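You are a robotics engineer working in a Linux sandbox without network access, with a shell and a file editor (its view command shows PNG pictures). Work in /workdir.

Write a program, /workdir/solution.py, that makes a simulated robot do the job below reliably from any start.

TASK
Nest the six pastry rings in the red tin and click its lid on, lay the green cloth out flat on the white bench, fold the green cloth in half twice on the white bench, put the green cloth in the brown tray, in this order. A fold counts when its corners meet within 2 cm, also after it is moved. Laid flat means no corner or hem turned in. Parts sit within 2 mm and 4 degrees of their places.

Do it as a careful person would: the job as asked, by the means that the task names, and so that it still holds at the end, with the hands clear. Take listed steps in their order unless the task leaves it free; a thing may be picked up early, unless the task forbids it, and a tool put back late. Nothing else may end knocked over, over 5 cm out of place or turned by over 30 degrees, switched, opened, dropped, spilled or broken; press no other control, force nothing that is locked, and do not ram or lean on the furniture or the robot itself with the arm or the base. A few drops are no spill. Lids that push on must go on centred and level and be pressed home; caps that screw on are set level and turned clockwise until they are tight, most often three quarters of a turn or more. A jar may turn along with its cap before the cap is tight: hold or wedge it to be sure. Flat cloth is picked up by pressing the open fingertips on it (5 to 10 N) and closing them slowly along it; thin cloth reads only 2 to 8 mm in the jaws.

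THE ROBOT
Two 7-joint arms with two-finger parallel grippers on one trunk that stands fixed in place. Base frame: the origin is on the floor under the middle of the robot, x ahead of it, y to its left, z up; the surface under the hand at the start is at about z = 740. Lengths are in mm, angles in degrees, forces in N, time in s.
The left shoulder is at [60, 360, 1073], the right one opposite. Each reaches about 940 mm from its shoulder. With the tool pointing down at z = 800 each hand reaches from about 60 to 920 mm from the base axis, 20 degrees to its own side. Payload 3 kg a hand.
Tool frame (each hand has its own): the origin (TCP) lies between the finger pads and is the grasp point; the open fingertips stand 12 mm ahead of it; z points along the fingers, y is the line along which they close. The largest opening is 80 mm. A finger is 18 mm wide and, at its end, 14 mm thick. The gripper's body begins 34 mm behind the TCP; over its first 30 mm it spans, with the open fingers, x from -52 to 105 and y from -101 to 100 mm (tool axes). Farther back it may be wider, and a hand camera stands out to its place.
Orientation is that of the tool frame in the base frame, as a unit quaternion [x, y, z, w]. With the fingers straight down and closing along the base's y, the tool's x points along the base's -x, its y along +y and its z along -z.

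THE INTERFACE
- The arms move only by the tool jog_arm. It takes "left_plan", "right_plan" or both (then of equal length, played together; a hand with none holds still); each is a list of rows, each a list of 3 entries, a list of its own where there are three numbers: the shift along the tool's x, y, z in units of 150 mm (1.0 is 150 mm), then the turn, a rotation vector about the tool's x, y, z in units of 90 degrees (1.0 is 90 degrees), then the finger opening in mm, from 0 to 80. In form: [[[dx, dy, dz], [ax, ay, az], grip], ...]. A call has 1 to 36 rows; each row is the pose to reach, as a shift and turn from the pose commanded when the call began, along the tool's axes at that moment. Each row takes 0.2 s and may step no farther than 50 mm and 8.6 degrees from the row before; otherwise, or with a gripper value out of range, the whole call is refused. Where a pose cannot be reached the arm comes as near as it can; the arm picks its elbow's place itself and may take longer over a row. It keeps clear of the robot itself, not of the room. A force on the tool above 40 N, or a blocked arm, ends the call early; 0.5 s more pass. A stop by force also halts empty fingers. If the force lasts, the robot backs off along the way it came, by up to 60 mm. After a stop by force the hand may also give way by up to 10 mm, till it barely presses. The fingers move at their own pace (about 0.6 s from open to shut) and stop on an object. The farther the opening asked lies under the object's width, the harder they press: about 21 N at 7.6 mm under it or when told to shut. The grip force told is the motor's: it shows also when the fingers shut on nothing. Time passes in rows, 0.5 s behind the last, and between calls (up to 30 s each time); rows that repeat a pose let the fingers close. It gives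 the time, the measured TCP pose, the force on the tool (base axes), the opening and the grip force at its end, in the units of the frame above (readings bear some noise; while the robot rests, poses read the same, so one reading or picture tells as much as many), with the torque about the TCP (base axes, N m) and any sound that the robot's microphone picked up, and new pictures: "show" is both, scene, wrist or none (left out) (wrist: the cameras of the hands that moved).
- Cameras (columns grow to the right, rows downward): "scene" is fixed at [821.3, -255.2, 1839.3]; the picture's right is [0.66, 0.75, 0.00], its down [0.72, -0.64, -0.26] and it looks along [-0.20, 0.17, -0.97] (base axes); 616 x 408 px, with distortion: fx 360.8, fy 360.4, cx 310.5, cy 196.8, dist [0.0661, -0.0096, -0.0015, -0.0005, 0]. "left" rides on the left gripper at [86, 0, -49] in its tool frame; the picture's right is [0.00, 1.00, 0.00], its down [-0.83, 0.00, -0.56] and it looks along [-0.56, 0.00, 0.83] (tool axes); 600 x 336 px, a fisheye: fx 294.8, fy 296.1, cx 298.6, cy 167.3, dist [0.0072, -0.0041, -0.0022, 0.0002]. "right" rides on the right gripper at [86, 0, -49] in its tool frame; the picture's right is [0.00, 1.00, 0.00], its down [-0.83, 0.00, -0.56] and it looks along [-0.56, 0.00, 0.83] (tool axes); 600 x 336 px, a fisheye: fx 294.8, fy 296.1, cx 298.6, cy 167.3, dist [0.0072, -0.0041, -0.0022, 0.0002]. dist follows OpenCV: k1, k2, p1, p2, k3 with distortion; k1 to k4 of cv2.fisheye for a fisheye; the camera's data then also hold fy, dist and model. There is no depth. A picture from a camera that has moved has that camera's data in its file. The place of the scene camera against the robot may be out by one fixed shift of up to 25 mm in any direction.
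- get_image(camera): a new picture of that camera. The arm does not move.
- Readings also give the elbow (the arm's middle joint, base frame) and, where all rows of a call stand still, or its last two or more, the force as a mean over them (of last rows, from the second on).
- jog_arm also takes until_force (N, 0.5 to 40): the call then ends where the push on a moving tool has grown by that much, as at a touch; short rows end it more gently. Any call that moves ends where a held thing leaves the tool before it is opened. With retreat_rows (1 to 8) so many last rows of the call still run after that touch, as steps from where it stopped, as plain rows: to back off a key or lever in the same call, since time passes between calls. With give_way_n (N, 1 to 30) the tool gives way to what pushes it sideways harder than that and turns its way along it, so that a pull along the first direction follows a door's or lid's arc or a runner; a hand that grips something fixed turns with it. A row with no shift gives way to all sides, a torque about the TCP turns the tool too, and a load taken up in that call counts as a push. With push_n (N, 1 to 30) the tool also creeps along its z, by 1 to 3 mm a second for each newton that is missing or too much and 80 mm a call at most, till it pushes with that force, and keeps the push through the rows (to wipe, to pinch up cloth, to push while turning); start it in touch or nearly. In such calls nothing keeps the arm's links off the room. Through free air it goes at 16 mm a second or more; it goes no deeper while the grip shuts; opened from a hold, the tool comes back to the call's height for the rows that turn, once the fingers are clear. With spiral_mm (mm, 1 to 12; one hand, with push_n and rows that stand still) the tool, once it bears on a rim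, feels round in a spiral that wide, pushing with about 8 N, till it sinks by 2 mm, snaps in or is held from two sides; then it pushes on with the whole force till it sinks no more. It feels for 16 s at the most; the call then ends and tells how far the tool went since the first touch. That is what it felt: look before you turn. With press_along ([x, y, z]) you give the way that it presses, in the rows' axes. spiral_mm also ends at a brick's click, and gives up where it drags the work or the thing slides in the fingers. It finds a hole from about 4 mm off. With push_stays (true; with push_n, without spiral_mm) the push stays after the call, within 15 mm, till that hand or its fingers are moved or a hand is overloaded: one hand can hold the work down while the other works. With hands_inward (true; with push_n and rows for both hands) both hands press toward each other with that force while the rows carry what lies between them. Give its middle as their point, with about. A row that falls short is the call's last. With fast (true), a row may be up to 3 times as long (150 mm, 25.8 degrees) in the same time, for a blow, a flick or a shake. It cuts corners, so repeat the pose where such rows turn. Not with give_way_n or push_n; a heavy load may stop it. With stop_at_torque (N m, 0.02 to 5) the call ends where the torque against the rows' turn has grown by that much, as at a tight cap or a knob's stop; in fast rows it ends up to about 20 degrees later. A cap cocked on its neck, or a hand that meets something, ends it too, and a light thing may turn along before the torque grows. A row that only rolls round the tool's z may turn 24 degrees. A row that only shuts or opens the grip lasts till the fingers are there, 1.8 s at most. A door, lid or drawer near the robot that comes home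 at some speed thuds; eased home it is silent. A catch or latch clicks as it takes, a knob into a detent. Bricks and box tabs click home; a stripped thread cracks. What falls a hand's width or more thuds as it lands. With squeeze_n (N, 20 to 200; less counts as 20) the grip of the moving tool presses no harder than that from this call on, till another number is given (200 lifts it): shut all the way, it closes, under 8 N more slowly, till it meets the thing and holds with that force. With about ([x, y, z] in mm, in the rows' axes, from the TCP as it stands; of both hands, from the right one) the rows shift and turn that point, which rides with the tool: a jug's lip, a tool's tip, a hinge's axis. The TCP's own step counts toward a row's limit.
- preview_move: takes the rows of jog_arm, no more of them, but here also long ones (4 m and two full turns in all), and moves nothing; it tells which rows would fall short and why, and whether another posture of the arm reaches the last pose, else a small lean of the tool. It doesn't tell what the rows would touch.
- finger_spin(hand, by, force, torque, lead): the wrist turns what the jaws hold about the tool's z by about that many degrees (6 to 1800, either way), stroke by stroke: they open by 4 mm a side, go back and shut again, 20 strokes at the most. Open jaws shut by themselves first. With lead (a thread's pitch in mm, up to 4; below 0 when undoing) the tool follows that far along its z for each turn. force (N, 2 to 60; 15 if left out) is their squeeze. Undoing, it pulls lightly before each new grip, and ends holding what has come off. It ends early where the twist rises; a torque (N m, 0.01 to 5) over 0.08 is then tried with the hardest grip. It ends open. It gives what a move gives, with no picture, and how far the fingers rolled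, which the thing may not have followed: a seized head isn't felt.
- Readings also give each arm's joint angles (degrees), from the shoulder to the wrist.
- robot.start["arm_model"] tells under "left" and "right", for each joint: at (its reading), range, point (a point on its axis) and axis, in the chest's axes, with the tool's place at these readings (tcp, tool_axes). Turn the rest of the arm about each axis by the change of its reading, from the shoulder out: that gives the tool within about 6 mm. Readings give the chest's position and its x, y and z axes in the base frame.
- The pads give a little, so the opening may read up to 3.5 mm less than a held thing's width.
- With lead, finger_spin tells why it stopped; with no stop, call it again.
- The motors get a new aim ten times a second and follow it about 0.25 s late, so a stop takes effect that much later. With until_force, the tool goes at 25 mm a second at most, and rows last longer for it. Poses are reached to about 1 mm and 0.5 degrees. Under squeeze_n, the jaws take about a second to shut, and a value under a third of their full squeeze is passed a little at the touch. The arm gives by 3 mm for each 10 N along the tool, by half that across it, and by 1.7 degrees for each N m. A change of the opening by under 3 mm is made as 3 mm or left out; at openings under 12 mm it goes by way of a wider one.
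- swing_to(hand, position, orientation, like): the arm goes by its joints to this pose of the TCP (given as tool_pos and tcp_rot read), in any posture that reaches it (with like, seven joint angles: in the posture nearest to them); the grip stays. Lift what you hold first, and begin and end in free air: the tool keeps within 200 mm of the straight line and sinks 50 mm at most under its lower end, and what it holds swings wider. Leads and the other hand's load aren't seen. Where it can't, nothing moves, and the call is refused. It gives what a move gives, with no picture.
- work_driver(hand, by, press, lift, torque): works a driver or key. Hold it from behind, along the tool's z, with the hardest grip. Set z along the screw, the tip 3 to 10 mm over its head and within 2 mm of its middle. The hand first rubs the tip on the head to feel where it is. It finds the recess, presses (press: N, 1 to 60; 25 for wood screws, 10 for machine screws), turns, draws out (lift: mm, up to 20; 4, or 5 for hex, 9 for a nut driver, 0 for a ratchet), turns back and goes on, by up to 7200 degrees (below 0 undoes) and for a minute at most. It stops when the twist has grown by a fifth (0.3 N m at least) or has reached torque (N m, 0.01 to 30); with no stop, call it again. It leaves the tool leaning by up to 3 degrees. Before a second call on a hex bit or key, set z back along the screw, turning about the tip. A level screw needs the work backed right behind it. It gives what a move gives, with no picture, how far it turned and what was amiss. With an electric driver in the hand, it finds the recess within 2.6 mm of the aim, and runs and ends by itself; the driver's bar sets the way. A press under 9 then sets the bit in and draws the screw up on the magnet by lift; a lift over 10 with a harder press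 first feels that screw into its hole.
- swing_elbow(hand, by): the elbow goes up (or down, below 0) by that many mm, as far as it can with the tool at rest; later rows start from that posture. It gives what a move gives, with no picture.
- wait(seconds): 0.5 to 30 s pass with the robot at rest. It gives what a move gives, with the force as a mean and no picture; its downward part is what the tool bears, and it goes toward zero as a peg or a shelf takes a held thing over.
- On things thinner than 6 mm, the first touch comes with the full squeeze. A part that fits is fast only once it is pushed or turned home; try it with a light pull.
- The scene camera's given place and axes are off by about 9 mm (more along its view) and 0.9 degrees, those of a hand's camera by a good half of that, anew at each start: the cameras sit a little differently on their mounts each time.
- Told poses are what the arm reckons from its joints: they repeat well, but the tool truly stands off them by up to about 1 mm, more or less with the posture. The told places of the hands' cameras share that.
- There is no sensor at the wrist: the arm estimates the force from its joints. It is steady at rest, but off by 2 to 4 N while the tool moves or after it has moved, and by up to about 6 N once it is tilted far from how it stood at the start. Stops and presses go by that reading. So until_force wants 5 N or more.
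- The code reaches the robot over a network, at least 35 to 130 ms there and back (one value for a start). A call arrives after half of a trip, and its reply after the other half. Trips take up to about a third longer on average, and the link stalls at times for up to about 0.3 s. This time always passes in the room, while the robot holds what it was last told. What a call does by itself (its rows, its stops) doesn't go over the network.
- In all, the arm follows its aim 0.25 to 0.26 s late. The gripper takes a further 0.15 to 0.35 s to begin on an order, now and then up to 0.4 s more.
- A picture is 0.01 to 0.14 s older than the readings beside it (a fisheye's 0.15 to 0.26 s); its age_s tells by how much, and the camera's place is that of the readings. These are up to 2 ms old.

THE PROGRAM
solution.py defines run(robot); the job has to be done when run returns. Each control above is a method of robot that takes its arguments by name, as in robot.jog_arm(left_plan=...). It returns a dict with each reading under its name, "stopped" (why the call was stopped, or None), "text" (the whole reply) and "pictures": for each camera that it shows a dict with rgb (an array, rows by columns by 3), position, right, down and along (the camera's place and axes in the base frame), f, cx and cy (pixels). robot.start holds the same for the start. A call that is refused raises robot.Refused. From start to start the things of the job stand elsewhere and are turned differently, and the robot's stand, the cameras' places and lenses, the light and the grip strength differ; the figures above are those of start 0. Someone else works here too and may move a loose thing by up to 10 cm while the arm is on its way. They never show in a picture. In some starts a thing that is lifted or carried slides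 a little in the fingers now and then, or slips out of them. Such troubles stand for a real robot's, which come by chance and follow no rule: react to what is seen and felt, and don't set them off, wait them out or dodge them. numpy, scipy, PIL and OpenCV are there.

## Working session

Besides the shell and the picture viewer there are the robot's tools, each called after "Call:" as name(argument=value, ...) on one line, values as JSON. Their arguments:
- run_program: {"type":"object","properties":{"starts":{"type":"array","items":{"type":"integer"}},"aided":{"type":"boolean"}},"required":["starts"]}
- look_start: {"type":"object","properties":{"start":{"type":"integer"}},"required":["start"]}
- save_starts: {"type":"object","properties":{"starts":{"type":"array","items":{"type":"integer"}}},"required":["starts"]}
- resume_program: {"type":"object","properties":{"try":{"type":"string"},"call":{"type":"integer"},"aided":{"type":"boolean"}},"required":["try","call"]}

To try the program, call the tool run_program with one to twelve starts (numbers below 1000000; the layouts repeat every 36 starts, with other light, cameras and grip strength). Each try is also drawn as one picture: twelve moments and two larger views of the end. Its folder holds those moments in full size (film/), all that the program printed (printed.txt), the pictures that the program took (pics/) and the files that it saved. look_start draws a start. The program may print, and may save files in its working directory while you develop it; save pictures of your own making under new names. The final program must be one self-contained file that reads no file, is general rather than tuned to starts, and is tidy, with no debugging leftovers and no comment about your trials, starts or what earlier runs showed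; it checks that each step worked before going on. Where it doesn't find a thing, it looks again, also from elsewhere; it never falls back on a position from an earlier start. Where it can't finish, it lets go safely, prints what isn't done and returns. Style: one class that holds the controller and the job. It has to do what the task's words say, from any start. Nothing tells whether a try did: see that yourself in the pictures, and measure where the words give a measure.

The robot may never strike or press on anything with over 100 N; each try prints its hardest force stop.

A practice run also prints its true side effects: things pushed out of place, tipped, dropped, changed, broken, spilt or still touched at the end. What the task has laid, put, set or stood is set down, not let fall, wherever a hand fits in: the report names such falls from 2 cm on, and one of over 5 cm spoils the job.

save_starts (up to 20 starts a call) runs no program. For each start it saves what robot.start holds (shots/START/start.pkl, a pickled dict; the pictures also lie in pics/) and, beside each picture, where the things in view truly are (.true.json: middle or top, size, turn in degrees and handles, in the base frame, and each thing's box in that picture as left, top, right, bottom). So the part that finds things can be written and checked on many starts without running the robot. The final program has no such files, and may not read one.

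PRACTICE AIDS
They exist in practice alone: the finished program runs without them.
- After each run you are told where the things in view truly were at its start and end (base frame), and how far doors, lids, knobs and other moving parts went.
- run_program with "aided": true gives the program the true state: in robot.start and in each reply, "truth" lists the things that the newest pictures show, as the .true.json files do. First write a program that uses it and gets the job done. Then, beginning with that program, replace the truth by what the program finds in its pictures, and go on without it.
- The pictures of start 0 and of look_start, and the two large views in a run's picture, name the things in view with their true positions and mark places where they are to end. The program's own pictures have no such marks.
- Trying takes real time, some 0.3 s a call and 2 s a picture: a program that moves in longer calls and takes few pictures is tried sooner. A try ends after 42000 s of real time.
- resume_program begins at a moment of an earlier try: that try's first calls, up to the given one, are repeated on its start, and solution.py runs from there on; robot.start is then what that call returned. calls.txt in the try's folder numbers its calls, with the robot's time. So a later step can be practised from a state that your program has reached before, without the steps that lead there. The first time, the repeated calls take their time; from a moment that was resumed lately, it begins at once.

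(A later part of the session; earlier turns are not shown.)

```bash
cd /workdir; cat src/60_cloth.py
```

```text
    # ------------------------------------------------------------ seeing the cloth

    def cloth_outline(self, shots, z=BENCH_Z + 2):
        """The cloth's outline in some pictures, and the points at which their view cuts it off."""
        mask, seen = colour_map(shots, "cloth", z)
        mask[:, int(to_cells([0, self.left_edge - 15])[0]):] = 0
        points = border(mask)
        if points is None:
            return None, []
        clear = cv2.erode(seen.astype(np.uint8), disc(9)).astype(np.float32)
        return points, points[sample(clear, to_cells(points)) < 0.5]

    def see_cloth(self, height=450.0, z=BENCH_Z + 2):
        """The whole outline of the cloth as it lies, with the hands off it."""
        spots = [self.cloth] + [self.work + [dx, dy] for dy in (0, -350, 300) for dx in (-100, 150)]
        for xy in spots:
            shots = []
            for _ in range(4):
                hand = RIGHT if xy[1] < 130 else LEFT
                self.park(OTHER[hand])
                self.grip[hand] = 80.0
                shots.append(self.look_from(hand, self.view_pose(hand, xy, height)))
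                points, cut = self.cloth_outline(shots, z)
                if points is None:
                    break
                self.cloth = points.mean(axis=0)
                if not len(cut) or len(shots) == 4:
                    return points
                xy = (self.cloth + nearest(cut, cut.mean(axis=0))) / 2
        raise Failed("the cloth is not found")

    def is_free(self, xy):
        """Whether fingers can press here: on the bench, clear of the tin and of the tray's rim."""
        return (10 < xy[0] - self.near_edge < DEEPEST + 20 and abs(depth_in(self.tray.corners, xy)) > 28
                and np.linalg.norm(xy - self.places["tin"][:2]) > 90)

    # ------------------------------------------------------------ handling the cloth

    def pinch_pose(self, hand, xy, yaw, best_tilt=0.0):
        """A pose within reach that has both fingertips on the bench, either side of a line along the yaw."""
        middle = self.bearing(hand, xy) - SIDE[hand] * 45
        yaw = middle + wrap(yaw - middle)
        return max((pose_at(xy, PRESS_Z, yaw, tilt) for tilt in (best_tilt, 0, 8, -8, 16, -15, 24)),
                   key=lambda pose: min(self.slack(hand, pose), self.slack(hand, raised(pose, 840)), 10))

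    def corner_pose(self, hand, corner, depth=CORNER_DEPTH):
        return self.pinch_pose(hand, corner.tip + depth * corner.inward, heading(corner.inward))

    def can_pinch(self, hand, corner):
        pose = self.corner_pose(hand, corner)
        return self.is_free(pose[:2]) and self.slack(hand, pose) > 3

    def pair_poses(self, pair):
        poses = {}
        for hand, toe in ((LEFT, pair.left_toe), (RIGHT, pair.right_toe)):
            xy = np.array(pair[:2]) + SIDE[hand] * pair.span / 2 * direction(pair.line)
            pose = pose_at(xy, pair.z, pair.line - 90 - SIDE[hand] * toe, splay(pair.span))
            poses[hand] = turned(pose, direction(pair.line), pair.pitch)
        return poses

    def lean_pair(self, poses):
        """These poses within reach; the right hand leans away from a left one that leans toward it."""
        left = self.lean(LEFT, poses[LEFT])
        toward = np.degrees(np.arcsin(tool_axes(left)[:2, 2] @ unit((poses[LEFT] - poses[RIGHT])[:2])))
        return {LEFT: left, RIGHT: self.lean(RIGHT, poses[RIGHT], toward if toward > 12 and left[2] > 1000 else 0)}

    def as_held(self, like):
        """A pair like this one, but placed where the hands are."""
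        left, right = self.pose(LEFT)[:3], self.pose(RIGHT)[:3]
        return Pair(*(left + right) / 2, 90 + wrap(heading(left - right) - 90), np.linalg.norm((left - right)[:2]), *like[5:])

    def rub(self, openings, pins=None, rock=0.0):
        """Presses the fingertips on the cloth and takes them slowly along it to these openings.

        Given a level direction for each hand, the finger on that side stays where it is and pins
        the cloth, and the hand rocks on it by an angle, which raises the other finger.
        """
        def plan(hand):
            here, now, way = self.pose(hand), min(self.gap(hand), 80), pins[hand] if pins else np.zeros(2)
            side = np.sign(way @ tool_axes(here)[:2, 1])

            def pin(pose, gap):
                return pose[:3] + tool_axes(pose) @ [0, side * (max(gap, 0 if openings[hand] else 4) + FINGER) / 2, TIP]

            shares = np.r_[0, 0, 0, np.linspace(0, 1, count), 1, 1]
            gaps = now + shares * (openings[hand] - now)
            poses = [turned(here, across(way), rock * share) for share in shares]
            poses = [shifted(pose, pin(here, now) - pin(pose, gap)) for pose, gap in zip(poses, np.r_[now, gaps])]
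            gaps[:4] = self.grip[hand]
            return [row[:2] + [float(gap)] for row, gap in zip(self.rows(hand, poses), gaps)]

        count = 2 + int(max(abs(self.gap(hand) - openings[hand]) for hand in openings) / (4 if pins else 9))
        for push in ({"push_n": 10.0 if pins else 7.5}, {}, {}):    # fingers that jam go on without the push
            self.jog({hand: plan(hand) for hand in openings}, **push)
            if not self.state["stopped"]:
                break
            self.grip.update({hand: min(self.gap(hand), 80) for hand in openings})
            rock = 0.0
        self.grip.update(openings)

    def touch_down(self, poses):
        """From above these poses, sets the open fingertips on the cloth."""
        def descend(height, **options):
            return self.move({hand: [raised(pose, PRESS_Z + height)] for hand, pose in poses.items()}, **options)

        if not descend(34, speed=150, dwell=2):
            raise Failed("the hands did not get to the cloth")
        if descend(12, until_force=8):
            descend(-4, speed=10, until_force=5)

    def pinch(self, poses, pins=None):
        self.touch_down(poses)
        bare = [hand for hand in poses if self.pose(hand)[2] < PRESS_Z + 0.9]
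        if bare and len(poses) == 1:        # both fingers stand beside the cloth, and would jam on the bench
            self.go(bare[0], raised(self.pose(bare[0]), PRESS_Z + 1.5), dwell=1)
            self.fingers(bare, *np.linspace(self.grip[bare[0]], 0, 7), 0, 0)
        else:
            self.rub(dict.fromkeys(poses, 0.0), pins)
        missed = [hand for hand in poses if not LEAST_GAP < self.gap(hand) < 25]
        if missed:
            self.move({hand: [shifted(self.pose(hand), 6 * UP)] for hand in missed}, speed=40)
            self.fingers(missed, 20, 40, 40)
            self.lift_hands(missed)
            raise Failed("a pinch missed the cloth")

    def pinch_corner(self, hand, corner, grips=CORNER_GRIPS, clear=840.0):
        """Pinches a corner, if need be farther in and wider; gives how far from its tip."""
        for depth, opening in grips:
            pose = self.corner_pose(hand, corner, depth)
            self.grip[hand] = opening
            self.travel(hand, raised(pose, clear), z=clear)
            with suppress(Failed):
                self.pinch({hand: pose})
                return depth
        raise Failed("a pinch missed the cloth")

    def hover(self, poses, points, opening):
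        """Takes both hands above these poses, checks that the cloth still has this outline, and gives their pictures."""
        for hand in sorted(HANDS, key=lambda hand: SIDE[hand] * self.pose(hand)[1]):
            self.grip[hand] = opening
            self.travel(hand, self.lean(hand, raised(shifted(poses[hand], [0, SIDE[hand] * 50]), 880)))
        self.move({hand: [raised(pose, 840)] for hand, pose in poses.items()}, dwell=2)
        shots = {hand: self.shoot(hand) for hand in HANDS}
        if any(has_moved(shot, points) for shot in shots.values()):
            raise Failed("the cloth has been moved")
        return shots

    def lift_hands(self, hands, by=70.0):
        self.move({hand: [self.lean(hand, shifted(self.pose(hand), by * UP))] for hand in hands}, speed=120)

    def holding(self):
        """The hands that hold cloth."""
        return [hand for hand in HANDS if self.grip[hand] < 5 and self.gap(hand) > LEAST_GAP]

    def check_hold(self, hands, arrived=True):
        if set(hands) - set(self.holding()):
            raise Failed("the cloth slipped")
        if not arrived:
            raise Failed("the hands were held up")

    def move_pair(self, *pairs, **options):
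        """Takes both hands through some pairs of poses; tells whether they got there."""
        stations = [self.as_held(pairs[0])]
        for pair in pairs:
            count = 1 + int(abs(pair.line - stations[-1].line) / 12)
            stations += [Pair(*row) for row in np.linspace(stations[-1], pair, count + 1)[1:]]
        poses = [self.lean_pair(self.pair_poses(station)) for station in stations[1:]]
        return self.move({hand: [pose[hand] for pose in poses] for hand in HANDS}, **options)

    def carry_cloth(self, *pairs, stops=False, **options):
        self.check_hold(HANDS, self.move_pair(*pairs, **options) or stops)

    def stretch(self, pair):
        """Goes to a pair's place and takes the hands apart, to its span or until the cloth is taut; gives the span."""
        self.carry_cloth(pair._replace(span=min(self.as_held(pair).span, pair.span - 20) - 15), dwell=2)
        self.carry_cloth(pair, speed=14, until_force=5, stops=True)
        return self.as_held(pair).span - (15 if self.state["stopped"] else 0)

    def lay(self, end, way, hang):
        """Lays down what hangs this far from both hands, which go forward (1) or back (-1) to the end."""
        def before(distance, height):
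            return ahead(end, -way * distance, BENCH_Z + height)

        self.carry_cloth(before(hang + RUN_UP, hang + 45), speed=180, dwell=4, stops=True)
        self.carry_cloth(before(hang + RUN_UP - 30, hang + RUN_UP / 4 - 13), before(hang - 55, hang - 42),
                         before(30, 45), before(0, TIP + 10), speed=120, dwell=1)
        self.cloth = np.array(before(hang / 2, 0)[:2])

    def iron(self, poses, way, pitch=1.5):
        """Unrolls a flap: at each pose one finger pins the cloth while the other, a little raised, strokes this way."""
        poses = {hand: turned(pose, across(way), -pitch) for hand, pose in poses.items()}
        self.grip.update(dict.fromkeys(poses, 0.0))
        self.move({hand: [raised(pose, PRESS_Z + 48)] for hand, pose in poses.items()}, speed=150, dwell=2)
        self.touch_down(poses)
        self.rub(dict.fromkeys(poses, 80.0), dict.fromkeys(poses, -way))
        self.lift_hands(poses, 40)

    def smooth_corners(self):
        """Lets go of two corners and strokes them outward."""
        poses = {hand: shifted(self.pinch_pose(hand, self.pose(hand)[:2], self.pose(hand)[3]), UP) for hand in HANDS}
        self.move({hand: [shifted(pose, 6 * UP), pose] for hand, pose in poses.items()}, speed=20)
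        self.fingers(HANDS, 16, 32, 48, 48)
        self.move({hand: [shifted(pose, -14 * direction(pose[3]))] for hand, pose in poses.items()}, speed=30)
        self.lift_hands(HANDS)

    def put_down(self):
        """Lowers whatever cloth the hands hold onto the work place, and frees them."""
        hands = self.holding()
        if any(self.pose(hand)[2] > 830 for hand in hands):
            if len(hands) == 1:
                self.fingers([OTHER[hands[0]]], 40)
                self.park(OTHER[hands[0]])
            poses = {hand: self.pose(hand) for hand in hands}
            shift = self.work - np.mean([pose[:2] for pose in poses.values()], axis=0)
            top = max(900, *(pose[2] for pose in poses.values()))
            self.move({hand: [self.lean(hand, pose_at(pose[:2] + by, z, pose[3]))
                              for by, z in ((0, top), (shift, top), (shift, 790))] for hand, pose in poses.items()})
            self.cloth = self.work
        self.fingers(HANDS, 20, 40, 40)
        low = [hand for hand in HANDS if self.pose(hand)[2] < SAFE_Z]
        if low:
            self.lift_hands(low, 90)

    # ------------------------------------------------------------ spreading the cloth

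    def trail(self, hand, length):
        """Hangs the cloth from a hand and lays its lower end out on the bench; gives where that should be."""
        side, middle = SIDE[hand], np.array([min(self.work[0], 580), np.clip(self.work[1] + 40, -35, 35)])

        def at(offset, height):
            return self.lean(hand, pose_at(middle + [0, side * offset], BENCH_Z + height, -side * 80))

        here = self.pose(hand)
        self.check_hold([hand], self.go(hand, self.lean(hand, raised(here, max(here[2], 860))),
                                        at(-150, length + 20), dwell=4))
        self.check_hold([hand], self.go(hand, at(20, length - 130), at(0.93 * length - 150, 0.31 * length)))
        return middle - [0, side * 70]

    def take_tail(self, hand):
        """The other hand trails the cloth; this one pinches its free end, which is a corner."""
        length, away = DIAGONAL, np.array([0.0, SIDE[hand]])
        for _ in range(3):
            self.park(hand)
            expected = self.trail(OTHER[hand], length)
            self.grip[hand] = 80.0
            points = self.cloth_outline([self.look_from(hand, self.view_pose(hand, expected, 330))])[0]
            short = 300 if points is None else expected @ away - (points @ away).max()
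            if short < 150:
                break
            length -= 0.7 * short
        else:
            raise Failed("the end of the cloth is not found")
        tip = points[np.argmax(points @ away)]
        ends = [corner for corner in find_corners(points) if (tip - corner.tip) @ away < 25
                and corner.inward @ away < -0.3] or [SimpleNamespace(tip=tip, inward=-away, flaw=0)]
        self.pinch_corner(hand, min(ends, key=lambda corner: corner.flaw - corner.tip @ away / 2))

    def take_anywhere(self, points, attempt):
        """Pinches the cloth at what looks most like a corner, on later attempts elsewhere."""
        middle = points.mean(axis=0)
        spots = sorted(find_corners(points), key=lambda corner: 4 * corner.flaw - np.linalg.norm(corner.tip - middle))[:3]
        spots += [SimpleNamespace(tip=xy - [CORNER_DEPTH, 0], inward=direction(0))
                  for xy in (middle, *(points[::40] + middle) / 2) if depth_in(points, xy) > 20]
        options = [(hand, spot) for spot in spots for hand in [RIGHT if spot.tip[1] < 40 else LEFT]
                   if self.can_pinch(hand, spot)]
        if not options:
            raise Failed("the cloth is out of reach")
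        hand, spot = options[attempt % len(options)]
        self.park(OTHER[hand])
        self.pinch_corner(hand, spot, clear=860)

    def hand_over(self, hand):
        """Both hands hold the cloth; the other one lets go, close by this one."""
        other, here = OTHER[hand], self.pose(hand)
        beside = pose_at(here[:2] - [0, SIDE[hand] * 300], here[2] + 90, self.pose(other)[3])
        self.go(other, self.lean(other, beside))
        self.fingers([other], 20, 40, 40)
        self.lift_hands([other])

    def lay_by_diagonal(self, at_corner):
        """From the hold of one hand, finds two opposite corners and lays the cloth down folded between them."""
        end = Pair(min(self.work[0] - 150, self.near_edge + DEEPEST - 400), self.work[1] + 40, 0.0, 90.0, DIAGONAL - 37)
        for turn in range(int(at_corner), 5):
            hand = OTHER[self.holding()[0]]
            self.take_tail(hand)
            if turn:
                span = self.stretch(ahead(end, 190, BENCH_Z + 380))
                if span > LENGTH - 10 * turn:
                    self.lay(end._replace(span=span), -1, 305)
                    return self.smooth_corners()
            self.hand_over(hand)
            self.check_hold([hand])
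        raise Failed("the cloth is tangled")

    def landing(self, edge, over):
        """How the cloth is laid by a long edge: where the hands end, which way they go, and how much hangs from them."""
        toe, way, hang = 90 + 45 * edge.way, -edge.way if over else edge.way, BREADTH - 42
        x = self.work[0] + way * (BREADTH / 2 - (55 if over else INSET))
        x = min(x, self.near_edge + DEEPEST - (hang + RUN_UP if way < 0 else 30))
        y = max(self.work[1], min(75, self.places["tin"][1] - LENGTH / 2 - 145))
        line = np.interp(self.work[0] - self.near_edge, (190, 220), (91, 88))
        return Pair(x, y, 0.0, line, LENGTH - 58, toe, toe), way, hang

    def can_take(self, edge):
        """Whether both hands can pinch an edge, and then lay the cloth by it."""
        end, way, hang = self.landing(edge, False)
        first = self.pair_poses(ahead(end, -way * (hang + RUN_UP - 30), BENCH_Z + hang))
        return abs(wrap(edge.line - end.line, 180)) < 58 and all(
            self.can_pinch(hand, edge.corners[hand]) and self.slack(hand, self.lean(hand, first[hand])) > 0
            for hand in HANDS)

    def upper_edge(self, points):
        """Of a cloth folded along its diagonal, the long edge whose hem is seen to run on over the other layer."""
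        edges = crossing_edges(points)
        if not edges:
            return None
        spot = edges[0].notch + 30 * np.mean([edge.onward for edge in edges], axis=0)
        hand = RIGHT if spot[1] < 60 else LEFT
        self.park(OTHER[hand])
        shots = [self.look_from(hand, self.view_pose(hand, spot, 170, yaw)) for yaw in (0, -SIDE[hand] * 165)]
        seams = [sum(seam_contrast(shot, edge.notch + 10 * edge.onward, edge.onward) for shot in shots)
                 for edge in edges]
        edge = edges[np.argmax(seams)]
        return edge if (len(edges) > 1 or seams[0] > 0.06) and self.can_take(edge) else None

    def choose_edge(self, points, lays):
        """The long edge to take next, or None, and whether to turn the cloth over by it.

        Corners straighten while they hang free, so the edges are taken by turns.  A corner that
        lands turned in and stays so lies under the cloth, and can be opened once that is turned
        over.  A hem that was turned in at both holds stays so, and calls for a fresh start.
        """
        share = area(points) / (LENGTH * BREADTH)
        if share < 0.64:
            return (self.upper_edge(points) if share > 0.38 and len(lays) < 2 else None), False
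        if len(lays) > 6 or sum(lay.span < LENGTH - 72 for lay in lays[-2:]) == 2:
            return None, False
        edges = [edge for edge in long_edges(points) if self.can_take(edge)]
        if not lays:
            return min(edges, default=None, key=lambda edge: edge.flaw), False
        over = not lays[-1].over and any(lays[-1].way * (corner.tip - points.mean(axis=0))[0] < 0
                                         for corner in turned_corners(points, 11))
        return max(edges, default=None, key=lambda edge: (edge.way == lays[-1].way) == over), over

    def lay_by_edge(self, edge, points, over):
        """Hangs the cloth from the corners of an edge and lays it out, the same side up or turned over."""
        self.hover({hand: self.corner_pose(hand, edge.corners[hand]) for hand in HANDS}, points, CORNER_OPENING)
        for hand in sorted(HANDS, key=lambda hand: edge.corners[hand].flaw):
            self.pinch_corner(hand, edge.corners[hand])
        self.lift_hands(HANDS, 90)
        end, way, hang = self.landing(edge, over)
        middle = ahead(end, -way * (hang / 2 + 50), BENCH_Z + hang + 80)
        self.carry_cloth(self.as_held(middle)._replace(x=self.work[0], y=self.work[1], z=BENCH_Z + 280, line=edge.line))
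        span = self.stretch(middle)
        self.lay(end._replace(span=span), way, hang)
        if over:
            self.fingers(HANDS, 15, 30, 40, 40)
            self.lift_hands(HANDS)
        else:
            self.smooth_corners()
        return SimpleNamespace(way=way, over=over, span=span)

    def open_corner(self, corner):
        """Irons a corner outward, which opens it if it lies turned in on top."""
        hand = RIGHT if corner.tip[1] < self.cloth[1] else LEFT
        self.park(OTHER[hand])
        for inside in (2 * corner.size + 30, max(2 * corner.size - 12, 42))[int(corner.size < 12):]:
            xy = corner.tip - inside * corner.way
            pose = max((self.pinch_pose(hand, xy, heading(corner.way) + turn) for turn in (90, -90)), key=lambda pose: (
                min(self.slack(hand, shifted(pose, 40 * corner.way)), 10), -abs(pose[3] - self.pose(hand)[3])))
            if self.slack(hand, shifted(pose, 40 * corner.way)) > 0 and self.is_free(xy + 40 * corner.way):
                self.travel(hand, raised(pose, PRESS_Z + 48), z=PRESS_Z + 48)
                self.iron({hand: pose}, corner.way)

    def spread(self, afresh):
        """Works on the cloth, if afresh in any case, until it lies flat along the bench; gives its outline."""
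        lays, ironed, mishaps = [], False, 0
        while self.state["clock"] < PATIENCE:
            try:
                at_corner = len(self.holding()) == 1
                if not at_corner:
                    points = self.see_cloth()
                    if turned_corners(points, 6) and not ironed:
                        ironed = True
                        for corner in turned_corners(points, 6):
                            self.open_corner(corner)
                        continue
                    if (lays or not afresh) and lies_flat(points) and self.plan_fold(points, 0):
                        return points
                    edge, over = self.choose_edge(points, lays) if mishaps % 4 < 3 else (None, False)
                    if edge is not None:
                        lays, ironed = lays + [self.lay_by_edge(edge, points, over)], False
                        continue
                    self.take_anywhere(points, mishaps)
                lays, ironed = [], False
                self.lay_by_diagonal(at_corner)
                mishaps = 0
            except Failed:
                mishaps += 1
                if len(self.holding()) != 1 or mishaps % 3 == 0:
                    self.put_down()
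        raise Failed("the cloth does not come to lie flat")
```

```bash
cd /workdir; cat src/20_cloth_vision.py; sed -n 1,110p src/10_head.py
```

```text
# ---------------------------------------------------------------- the cloth in pictures

def colour_map(shots, colour, z=BENCH_Z + 2):
    """The map cells that have a colour, and those that are seen at all."""
    seen = sum(map_of(shot, shot.visible, z) for shot in shots)
    coloured = sum(map_of(shot, colour_mask(shot, colour) * shot.visible, z) for shot in shots)
    mask = (coloured > np.maximum(0.5 * seen, 0.3)).astype(np.uint8)
    mask = cv2.morphologyEx(cv2.morphologyEx(mask, cv2.MORPH_OPEN, disc(3)), cv2.MORPH_CLOSE, disc(3))
    return mask, seen > 0.5


def border(mask, least=4000.0):
    """The outline, anticlockwise in even steps, of a map's largest patch; None if that is small."""
    contours = cv2.findContours(mask, cv2.RETR_EXTERNAL, cv2.CHAIN_APPROX_NONE)[0]
    contour = max(contours, key=cv2.contourArea, default=None)
    if contour is None or cv2.contourArea(contour) * CELL ** 2 < least:
        return None
    points = to_bench(contour[:, 0])
    points = gaussian_filter1d(points, 1.2, axis=0, mode="wrap")
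    if area(points) < 0:
        points = points[::-1]
    closed = np.vstack([points, points[:1]])
    run = np.r_[0, np.cumsum(np.linalg.norm(np.diff(closed, axis=0), axis=1))]
    steps = np.arange(0, run[-1] - 1, CELL)
    points = np.c_[np.interp(steps, run, closed[:, 0]), np.interp(steps, run, closed[:, 1])]
    tangents = unit(np.roll(points, -2, axis=0) - np.roll(points, 2, axis=0))
    return points + 0.45 * CELL * tangents[:, ::-1] * [1, -1]


def cross(a, b):
    return a[..., 0] * b[..., 1] - a[..., 1] * b[..., 0]


def area(points):
    return cross(points, np.roll(points, -1, axis=0)).sum() / 2


def fit_line(points):
    """A point on the line through these points, and its direction from the first to the last."""
    middle = points.mean(axis=0)
    along = np.linalg.svd(points - middle)[2][0]
    return middle, along * np.sign((points[-1] - points[0]) @ along)


def meet(first, second):
    """Where two lines cross."""
    return first[0] + first[1] * cross(second[0] - first[0], second[1]) / cross(first[1], second[1])


def find_corners(points):
    """The jutting corners of an outline."""
    ahead, behind = (unit(np.roll(points, -step, axis=0) - points) for step in (14, -14))
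    angles = np.degrees(np.arctan2(cross(ahead, behind), (ahead * behind).sum(axis=1))) % 360
    corners = []
    for index in np.flatnonzero((angles < 135) & (angles == minimum_filter1d(angles, 29, mode="wrap"))):
        sides = [np.take(points, index + way * np.arange(3, 22), axis=0, mode="wrap") for way in (1, -1)]
        lines = [fit_line(side) for side in sides]
        angle = np.degrees(np.arccos(np.clip(lines[0][1] @ lines[1][1], -1, 1)))
        peak = meet(*lines) if 25 < angle < 150 else points[index]
        blunt = float(np.linalg.norm(peak - points[index]))
        rough = max(np.abs(cross(side - line[0], line[1])).max() for side, line in zip(sides, lines))
        corners.append(SimpleNamespace(
            tip=peak if blunt < 5 else points[index], angle=angle, blunt=blunt,
            inward=unit(ahead[index] + behind[index]), flaw=blunt + rough + abs(angle - 90) / 4))
    return corners


def nearest(points, places):
    """The points of an outline that are nearest to some places."""
    return points[np.linalg.norm(points - np.asarray(places)[..., None, :], axis=-1).argmin(axis=-1)]


def depth_in(points, xy):
    """How far a place lies inside an outline; below 0, outside."""
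    return cv2.pointPolygonTest(points.astype(np.float32), (float(xy[0]), float(xy[1])), True)


def fit_rectangle(points, snap=24.0):
    """The four straight sides that fit an outline; its corners go anticlockwise, a long side first.

    Where the outline has a sharp corner close by, that is taken.
    """
    box = cv2.boxPoints(cv2.minAreaRect(points.astype(np.float32))).astype(float)
    box = box if area(box) > 0 else box[::-1]
    box = np.roll(box, -int(np.linalg.norm(box[1] - box[0]) < np.linalg.norm(box[2] - box[1])), axis=0)
    lines = [fit_line(nearest(points, np.linspace(a, b, 40)[3:-3])) for a, b in zip(box, np.roll(box, -1, axis=0))]
    corners = box
    if all(cross(lines[i - 1][1], lines[i][1]) > 0.8 for i in range(4)):
        corners = np.array([meet(lines[i - 1], lines[i]) for i in range(4)])
    sharp = [corner for corner in find_corners(points) if abs(corner.angle - 90) < 20 and corner.blunt < 7]
    matches = [[corner.tip for corner in sharp if np.linalg.norm(corner.tip - xy) < snap] for xy in corners]
    corners = np.array([tips[0] if tips else xy for tips, xy in zip(matches, corners)])
    sides = np.roll(corners, -1, axis=0) - corners
    return SimpleNamespace(
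        corners=corners, middle=corners.mean(axis=0), axis=wrap(heading(sides[0] - sides[2]), 180),
        lengths=np.linalg.norm(sides[::2], axis=1), breadths=np.linalg.norm(sides[1::2], axis=1),
        rough=max(abs(depth_in(corners, xy)) for xy in points[::3]),
        blunt=np.linalg.norm(nearest(points, corners) - corners, axis=1).max())


def measures(rectangle, length, breadth, margin):
    """Whether an outline is a rectangle whose sides are this long, within a margin."""
    errors = np.r_[rectangle.lengths - length, rectangle.breadths - breadth]
    return max(*np.abs(errors), rectangle.rough, rectangle.blunt) < margin


def lies_flat(points):
    """Whether an outline is that of the whole cloth, with no corner or hem turned in."""
    rectangle = fit_rectangle(points)
    return area(points) > 0.945 * LENGTH * BREADTH and measures(rectangle, LENGTH, BREADTH, 21) and rectangle.blunt < 11


def lies_folded(points, folds):
    """Whether an outline is that of the cloth folded in half once or twice."""
    length, breadth = (BREADTH + 5, LENGTH / 2 - 12) if folds == 1 else (LENGTH / 2 - 9, BREADTH / 2 - 4)
    return measures(fit_rectangle(points, snap=0), length, breadth, 21)


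def ahead(pair, distance, z):
    """A pair shifted forward, square to its line, and set at a height."""
    x, y = np.array(pair[:2]) + distance * direction(pair.line - 90)
    return pair._replace(x=x, y=y, z=z)


def splay(span):
    """The tilt that keeps the wrists apart when the hands are this close."""
    return float(np.clip((span - 260) / 5, -12, 0))


def inward(line, hand, toe=45.0):
    """The way into the cloth from the corner that a hand holds, if the cloth lies ahead of this line."""
    return direction(line - 90 - SIDE[hand] * toe)


def side_corners(points, line, side):
    """The corners of a rectangle's rear (1) or front (-1) side, which runs along about this line."""
    corners = fit_rectangle(points).corners
    return {hand: corners[np.argmin(corners @ inward(line, hand, 90 - 45 * side))] for hand in HANDS}


def far_right_corner(points):
    """The corner at which the twice folded cloth is closed, and the heading of its far side."""
    tips = side_corners(points, 90.0, -1)
    return tips[RIGHT], heading(tips[LEFT] - tips[RIGHT])


def closed_corner(line):
    """From the middle of the twice folded cloth, which lies along this line, to where it is held."""
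    return (BREADTH / 4 - SCOOP_PIN[0] + 5) * direction(line - 90) - (LENGTH / 4 - SCOOP_PIN[1]) * direction(line)


def corner_at(points, xy, way):
    """The corner of an outline near a place that leads about this way into it, or else its blunt end there."""
    corners = [corner for corner in find_corners(points)
               if corner.angle < 112 and corner.inward @ way > 0.6 and np.linalg.norm(corner.tip - xy) < 45]
    if corners:
        return min(corners, key=lambda corner: np.linalg.norm(corner.tip - xy))
    depth = next((depth for depth in range(-20, 200, 2) if depth_in(points, xy + depth * way) > 0), 200)
    return SimpleNamespace(tip=xy + (depth - 6) * way, inward=way, flaw=15 + abs(depth) / 2)


def edge_between(points, corners):
    """An edge of the cloth with a corner for each hand; its way is -1 if the cloth lies ahead of its line, else 1."""
    left, right = sorted(corners, key=lambda corner: -corner.tip[1])
    return SimpleNamespace(
        corners={LEFT: left, RIGHT: right}, flaw=left.flaw + right.flaw,
        length=np.linalg.norm(left.tip - right.tip), line=heading(left.tip - right.tip),
        way=np.sign(cross(left.tip - right.tip, points.mean(axis=0) - right.tip)))


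def long_edges(points):
    """The long edges of a cloth that lies nearly open."""
    box = fit_rectangle(points, snap=0).corners
    ways = unit(unit(np.roll(box, 1, axis=0) - box) + unit(np.roll(box, -1, axis=0) - box))
    corners = [corner_at(points, xy, way) for xy, way in zip(box, ways)]
    return [edge_between(points, corners[:2]), edge_between(points, corners[2:])]


def turned_corners(points, least):
    """Of a cloth that lies open otherwise, the corners of which at least this much is turned in or up."""
    rectangle = fit_rectangle(points)
    if area(points) < 0.86 * LENGTH * BREADTH or rectangle.lengths.min() < LENGTH - 45:
        return []
    return [SimpleNamespace(tip=tip, way=unit(tip - fold), size=np.linalg.norm(tip - fold))
            for tip, fold in zip(rectangle.corners, nearest(points, rectangle.corners))
            if np.linalg.norm(tip - fold) > least and depth_in(points, tip) < 0]


def crossing_edges(points):
    """The long edges of a cloth that lies folded along its diagonal.

    Each runs from one of two peaks, past the notch between them, to the farther end of the fold.
    """
    hull = cv2.convexHull(points.astype(np.float32))[:, 0].astype(float)
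    ends = np.array(max(combinations(hull, 2), key=lambda pair: np.linalg.norm(pair[1] - pair[0])))
    along = unit(ends[1] - ends[0])
    runs, heights = (points - ends.mean(axis=0)) @ along, np.abs(cross(along, points - ends[0]))
    depths = np.array([depth_in(hull, xy) for xy in points]) * (heights > 110) * (np.abs(runs) < 110)
    notch, edges = np.argmax(depths), []
    for end, side in ((ends[0], 1), (ends[1], -1)):
        tall = heights * (side * (runs - runs[notch]) >= 0 if depths[notch] > 8 else 1)
        peak = points[tall > tall.max() - 4].mean(axis=0)
        inner = points[np.linalg.norm(points - end, axis=1) < 60].mean(axis=0)
        edge = edge_between(points, [corner_at(points, peak, unit(unit(ends - peak).sum(axis=0))),
                                     corner_at(points, end, unit(inner - end))])
        edge.notch, edge.onward = points[notch], unit(unit(end - points[notch]) + unit(points[notch] - peak))
        if tall.max() > 150 and edge.length > 380:
            edges.append(edge)
    return edges


def seam_contrast(shot, start, along):
    """How dark a line a picture shows on the cloth, from near a place on in about this direction."""
    steps, offsets = np.arange(0, 90, 2.0), np.arange(-22, 22.1, 1.0)
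    contrasts = []
    for angle in np.arange(-12, 12.1, 1.5) + heading(along):
        xy = start + steps[:, None, None] * direction(angle) + offsets[:, None] * across(direction(angle))
        pixels = project(shot, np.dstack([xy, np.full(xy.shape[:2], BENCH_Z + 4)]))
        light = np.log(sample(shot.grey, pixels) + 1)
        cloth = sample(colour_mask(shot, "cloth") * shot.visible, pixels) > 0.9
        darkness = (light[:, :-8] + light[:, 8:]) / 2 - light[:, 4:-4]
        contrasts.append((darkness * cloth[:, :-8] * cloth[:, 8:]).mean(axis=0).max())
    return max(contrasts)


def around(xy, radius):
    """The map cells near a place."""
    return cv2.circle(np.zeros(MAP_SHAPE, np.uint8), tuple(int(v) for v in to_cells(xy)), int(radius / CELL), 1, -1)


def has_moved(shot, points):
    """Whether a picture shows cloth well outside an earlier outline."""
    mask = colour_map([shot], "cloth")[0] & colour_map([shot], "cloth", BENCH_Z + 24)[0]
    outside = cv2.fillPoly(around(shot.pose, 260), [to_cells(points).astype(np.int32)], 0)
    return cv2.morphologyEx(mask & outside, cv2.MORPH_OPEN, disc(7)).sum() * CELL ** 2 > 1200


# ---------------------------------------------------------------- corners of the cloth from close by

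def corner_near(shot, xy, way, reach, z=BENCH_Z + 5, extent=64.0):
    """The corner near a place that leads about this way into the cloth, as a picture shows it on the level z.

    It comes with a fine grid of places to this extent along its hems, and with the cloth and the light on that grid.
    """
    points = border(colour_map([shot], "cloth", z)[0] & around(xy, reach + 90), 1500)
    tips = [corner.tip for corner in ([] if points is None else find_corners(points))
            if corner.inward @ way > 0.85 and np.linalg.norm(corner.tip - xy) < reach]
    steps, hems = np.arange(-20, extent, 0.5), [direction(heading(way) + turn) for turn in (-45, 45)]
    places = nearest(np.array(tips or [xy]), xy) + steps[:, None, None] * hems[0] + steps[:, None] * hems[1]
    pixels = project(shot, np.dstack([places, np.full(places.shape[:2], z)]))
    cloth = (sample(colour_mask(shot, "cloth") * shot.visible, pixels) > 0.5).astype(np.uint8)
    cloth = cv2.morphologyEx(cloth, cv2.MORPH_OPEN, disc(3))
    if not tips or not cloth.any():
        raise Failed("a corner of the cloth is not where it should be")
    return SimpleNamespace(eye=shot.eye, z=z, way=way, tip=apex(places[cloth > 0], way),
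                           places=places, cloth=cloth, light=np.log(sample(shot.grey, pixels) + 2))


def apex(points, way):
    """The tip of a wedge, a little blunter than a corner and open this way, that just holds some points."""
    normals = np.array([direction(heading(way) + turn) for turn in (-32, 32)]).T
    return (points @ normals).min(axis=-2) @ np.linalg.inv(normals)


def as_seen(corner, tips):
    """Where points in space appear on the level on which a corner is seen."""
    return corner.eye[:2] + (tips - corner.eye)[..., :2] * (corner.z - corner.eye[2]) / (tips - corner.eye)[..., 2:]


def drift(corner, tips):
    """How far a stack of tips has slid along the bench, to judge by a corner's outline."""
    return np.r_[corner.tip - apex(as_seen(corner, tips), corner.way), 0.0]


def hem_strength(light, cloth):
    """How clearly a hem runs on down the rows from each cell of a corner's grid; above 1, one does."""
    inner = cv2.erode(cloth, disc(7)).astype(np.float32)
    detail = (light - blurred(light * inner, 4) / (blurred(inner, 4) + 1e-6)) * inner
    slopes = np.gradient(blurred(detail, 1), axis=1), np.gradient(blurred(cloth.astype(np.float32), 2), axis=1)
    seam = rim = 0
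    for lean in np.tan(np.radians(np.arange(-25, 26, 5))):
        halves = np.zeros((2, 61, 61), np.float32)
        for half, run in zip(halves, (np.arange(1, 15), np.arange(15, 30))):
            half[30 + run, 30 + np.round(run * lean).astype(int)] = 1 / len(run)
        shades, edges = ([cv2.filter2D(slope, -1, half) for half in halves] for slope in slopes)
        seam = np.maximum(seam, np.maximum(np.minimum(*shades), -np.maximum(*shades)))
        rim = np.maximum(rim, np.minimum(*edges))
    strength = np.maximum(seam / (4 * np.median(seam[cloth > 0]) + 0.004), rim / 0.11)
    return cv2.dilate(strength.astype(np.float32), disc(7))


def visible_tips(corner):
    """The places at a corner from which two hems run on."""
    excess = np.minimum(hem_strength(corner.light, corner.cloth), hem_strength(corner.light.T, corner.cloth.T).T) - 1
    count, labels = cv2.connectedComponents((excess > 0).astype(np.uint8))
    return np.array([np.average(corner.places[labels == i], axis=0, weights=excess[labels == i])
                     for i in range(1, count)] or [corner.tip])


def likely_stacks(corners, expected):
    """Stacks of tips, lowest first, that agree with several views of a corner and, where hidden, with what is expected.

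    The stack as a whole, its upper half and each tip may be off, and the tips may stand up.
    """
    random, count, layers = np.random.default_rng(0), 150000, np.arange(len(expected))[:, None]

    def scatter(*shape):
        return random.standard_t(4, (count, *shape))

    upper, top = layers >= len(layers) // 2, layers == len(layers) - 1
    stacks = np.dstack([expected[:, :2] + 2.5 * scatter(1, 2) + 6 * upper * scatter(1, 2) + 2 * scatter(len(layers), 2),
                        BENCH_Z + np.cumsum(1 + (1.5 + 5 * top) * np.abs(scatter(len(layers), 1)), axis=1)])
    weights = np.ones(count)
    for corner in corners:
        seen = as_seen(corner, stacks)
        misses = np.linalg.norm(seen[:, :, None] - visible_tips(corner), axis=-1)
        errors = np.c_[(apex(seen, corner.way) - corner.tip) / 2.5, misses.min(axis=1) / 4, misses[:, -1].min(axis=1) / 4]
        weights /= (1 + errors ** 2).prod(axis=1)
    return stacks[random.choice(count, 400, p=weights / weights.sum())]


def stacked(base, taken, onward, aside, creeps):
    """The stack of tips that results when one is turned over this way and set on another, or a little aside."""
    upper = (taken - taken.mean(axis=0))[::-1, :2]
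    upper += base.mean(axis=0)[:2] + aside - 2 * np.outer(upper @ onward, onward)
    return np.c_[np.vstack([base[:, :2], upper]) + np.outer(creeps, onward), np.full(len(creeps), BENCH_Z + 5)]


def breadth_of(stacks):
    """How far apart the farthest two tips of each stack are."""
    return np.linalg.norm(stacks[..., None, :] - stacks[..., None, :, :], axis=-1).max(axis=(-1, -2))


# ---------------------------------------------------------------- the bench and the tray in pictures

def bench_edge(shots, start, outward):
    """Where the bench ends, going from a place on it in a direction."""
    steps = np.arange(0, 560, CELL)
    xy = start + steps[:, None, None] * outward + np.arange(-150, 151, 10)[:, None] * across(outward)
    strength = np.zeros(len(steps) - 6)
    for shot in shots:
        pixels = project(shot, np.dstack([xy, np.full(xy.shape[:2], BENCH_Z)]))
        grey, chroma, seen = (sample(image, pixels) for image in (shot.grey, shot.chroma, shot.visible))
        change = (np.abs(grey[6:] - grey[:-6]) + np.abs(chroma[6:] - chroma[:-6])) / (grey[:-6] + 10)
        strength = np.maximum(strength, np.median(change * (seen[6:] * seen[:-6] > 0.9), axis=1))
    return start + steps[np.argmax(strength > min(0.7 * strength.max(), 0.3))] * outward


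def detect_tray(shot):
    """The rectangle of the tray's rim, or None."""
    mask = colour_map([shot], "brown", TRAY_RIM_Z)[0]
    _, labels, stats, _ = cv2.connectedComponentsWithStats(cv2.morphologyEx(mask, cv2.MORPH_CLOSE, disc(7)))
    for index in 1 + np.argsort(-stats[1:, cv2.CC_STAT_AREA])[:4]:
        points = border((labels == index).astype(np.uint8))
        if points is not None:
            rectangle = fit_rectangle(points, snap=0)
            if np.abs([rectangle.lengths - TRAY[0], rectangle.breadths - TRAY[1]]).max() < 22:
                rectangle.axis = 45 + wrap(rectangle.axis - 45, 180)
                return rectangle
    return None
"""Nest the pastry rings, close the tin, then spread, fold and stow the cloth.

Lengths are in mm and angles in degrees, in the robot's base frame.  A pose is
[x, y, z, yaw, tilt, roll]: all angles zero is the tool pointing down with its
camera on the robot's side, and a positive tilt raises the camera's side.
"""
from collections import namedtuple
from contextlib import suppress
from itertools import combinations, cycle
from types import SimpleNamespace

import cv2
import numpy as np
from scipy.ndimage import gaussian_filter1d, minimum_filter1d
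from scipy.optimize import least_squares
from scipy.spatial.transform import Rotation

LEFT, RIGHT = "left", "right"
HANDS = (LEFT, RIGHT)
SIDE = {LEFT: 1, RIGHT: -1}
OTHER = {LEFT: RIGHT, RIGHT: LEFT}
DOWN = np.diag([-1.0, 1.0, -1.0])
UP = np.array([0.0, 0.0, 1.0])

BENCH_Z = 740.0
TIP = 12.0                  # fingertips ahead of the TCP
FINGER = 14.0               # the thickness of a fingertip
CAMERA = np.array([86.0, 0.0, -49.0])       # a hand's camera, in its tool frame
TILTS = (0, 10, 19, 27)     # a leaning hand reaches farther
TIN_FLOOR = 3.0
LID_SEAT = 10.0             # the closed lid's lower edge above the bench
KNOB_TOP = 49.0
KNOB = 22.0
PATIENCE = 3000.0           # s, after which no new attempt at the cloth is begun
DEEPEST = 555.0             # how far beyond the bench's near edge a hand stays clear of the wall
SAFE_Z = 880.0              # a hand at this height clears all that lies on the bench

LENGTH, BREADTH = 490.0, 350.0      # of the cloth
DIAGONAL = float(np.hypot(LENGTH, BREADTH))
PRESS_Z = BENCH_Z + TIP     # the TCP when the fingertips touch the bench
CORNER_GRIPS = ((34.0, 46.0), (42.0, 60.0), (56.0, 76.0))   # distances from a corner's tip, and openings
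CORNER_DEPTH, CORNER_OPENING = CORNER_GRIPS[0]
INSET = CORNER_DEPTH / np.sqrt(2)       # how far a pinch at a corner is from its hems
RUN_UP = 95.0               # how far the hands go while the end of a hanging cloth lands
LEAST_GAP = 1.3             # between fingers that hold cloth
RIDGE, RIDGE_OPENING = 52.5, 74.0   # a ridge for a fold is pinched up so far from the hem, with this opening
CURLS = (6.5, 0.0)          # for each fold, what the cloth's curl below the fingers adds when it is ironed open
CREEPS = ((0, -3), (-2, 3, 11, -5))     # for each fold, how far onward of its aim each layer ends, lowest first
MEETING = 20.0              # how far apart the corners of a fold may lie
CLOSE = 150.0               # the camera's height for a close look at a corner
HEM_Y = 128.0               # where the open end of the halved cloth is to lie
# For each fold its stages: how far short of their end and how high the hands go, then how widely they look.
PAGE_TURNS = (((((175, 246), (165, 150)), 80), (((108, 118), (48, 58)), 45), (((14, 24),), 45), (((0, 14),), 0)),
              ((((163, 34), (96, 72), (38, 44)), 45), (((6, 24),), 45), (((0, 20),), 0)))
SCOOP_PIN = (28.0, 30.0)    # where the folded cloth is pinned, from its far side and from its right side
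TRAY = (320.0, 250.0)
TRAY_FLOOR_Z, TRAY_RIM_Z = BENCH_Z + 4, BENCH_Z + 30

CELL = 2.0                  # maps of the bench: rows along x, columns along y
MAP_ORIGIN = np.array([150.0, -760.0])
MAP_SHAPE = (460, 720)

# Hue range and least saturation of each colour, after white balance.
COLOURS = {
    "teal": (168, 205, 0.25), "pink": (322, 352, 0.22), "orange": (11, 29, 0.42),
    "yellow": (33, 58, 0.30), "green": (90, 142, 0.17), "purple": (238, 300, 0.17),
    "red": (349, 372, 0.26), "brown": (0, 34, 0.19), "cloth": (115, 182, 0.14),
}
# Colour, radius and height of the round things; for the tin, of its red band.
ROUND = {
    "teal": ("teal", 11.4, 30.0), "pink": ("pink", 14.8, 30.0),
    "orange": ("orange", 18.3, 30.0), "yellow": ("yellow", 21.8, 30.0),
    "green": ("green", 25.3, 30.0), "purple": ("purple", 28.8, 30.0),
    "lid": ("red", 36.4, 28.4), "tin": ("red", 36.1, 10.3),
}
RINGS = ("teal", "pink", "orange", "yellow", "green", "purple")

# Both hands at once: their middle, the heading of the line from the right hand to the left,
# their distance, how far each is turned toward the other, and how far both lean about the line.
Pair = namedtuple("Pair", "x y z line span left_toe right_toe pitch", defaults=(90.0, 90.0, 0.0))


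class Failed(Exception):
    """A step of the job could not be done."""


# ---------------------------------------------------------------- geometry

def unit(v):
    v = np.asarray(v, float)
    return v / np.maximum(np.linalg.norm(v, axis=-1, keepdims=True), 1e-9)


def heading(v):
    return float(np.degrees(np.arctan2(v[1], v[0])))


def direction(angle):
    return np.array([np.cos(np.radians(angle)), np.sin(np.radians(angle))])


def across(v):
    """The plane vector v turned a quarter turn to the left."""
    return np.array([-v[1], v[0]])


def wrap(angle, period=360.0):
    return (angle + period / 2) % period - period / 2
```

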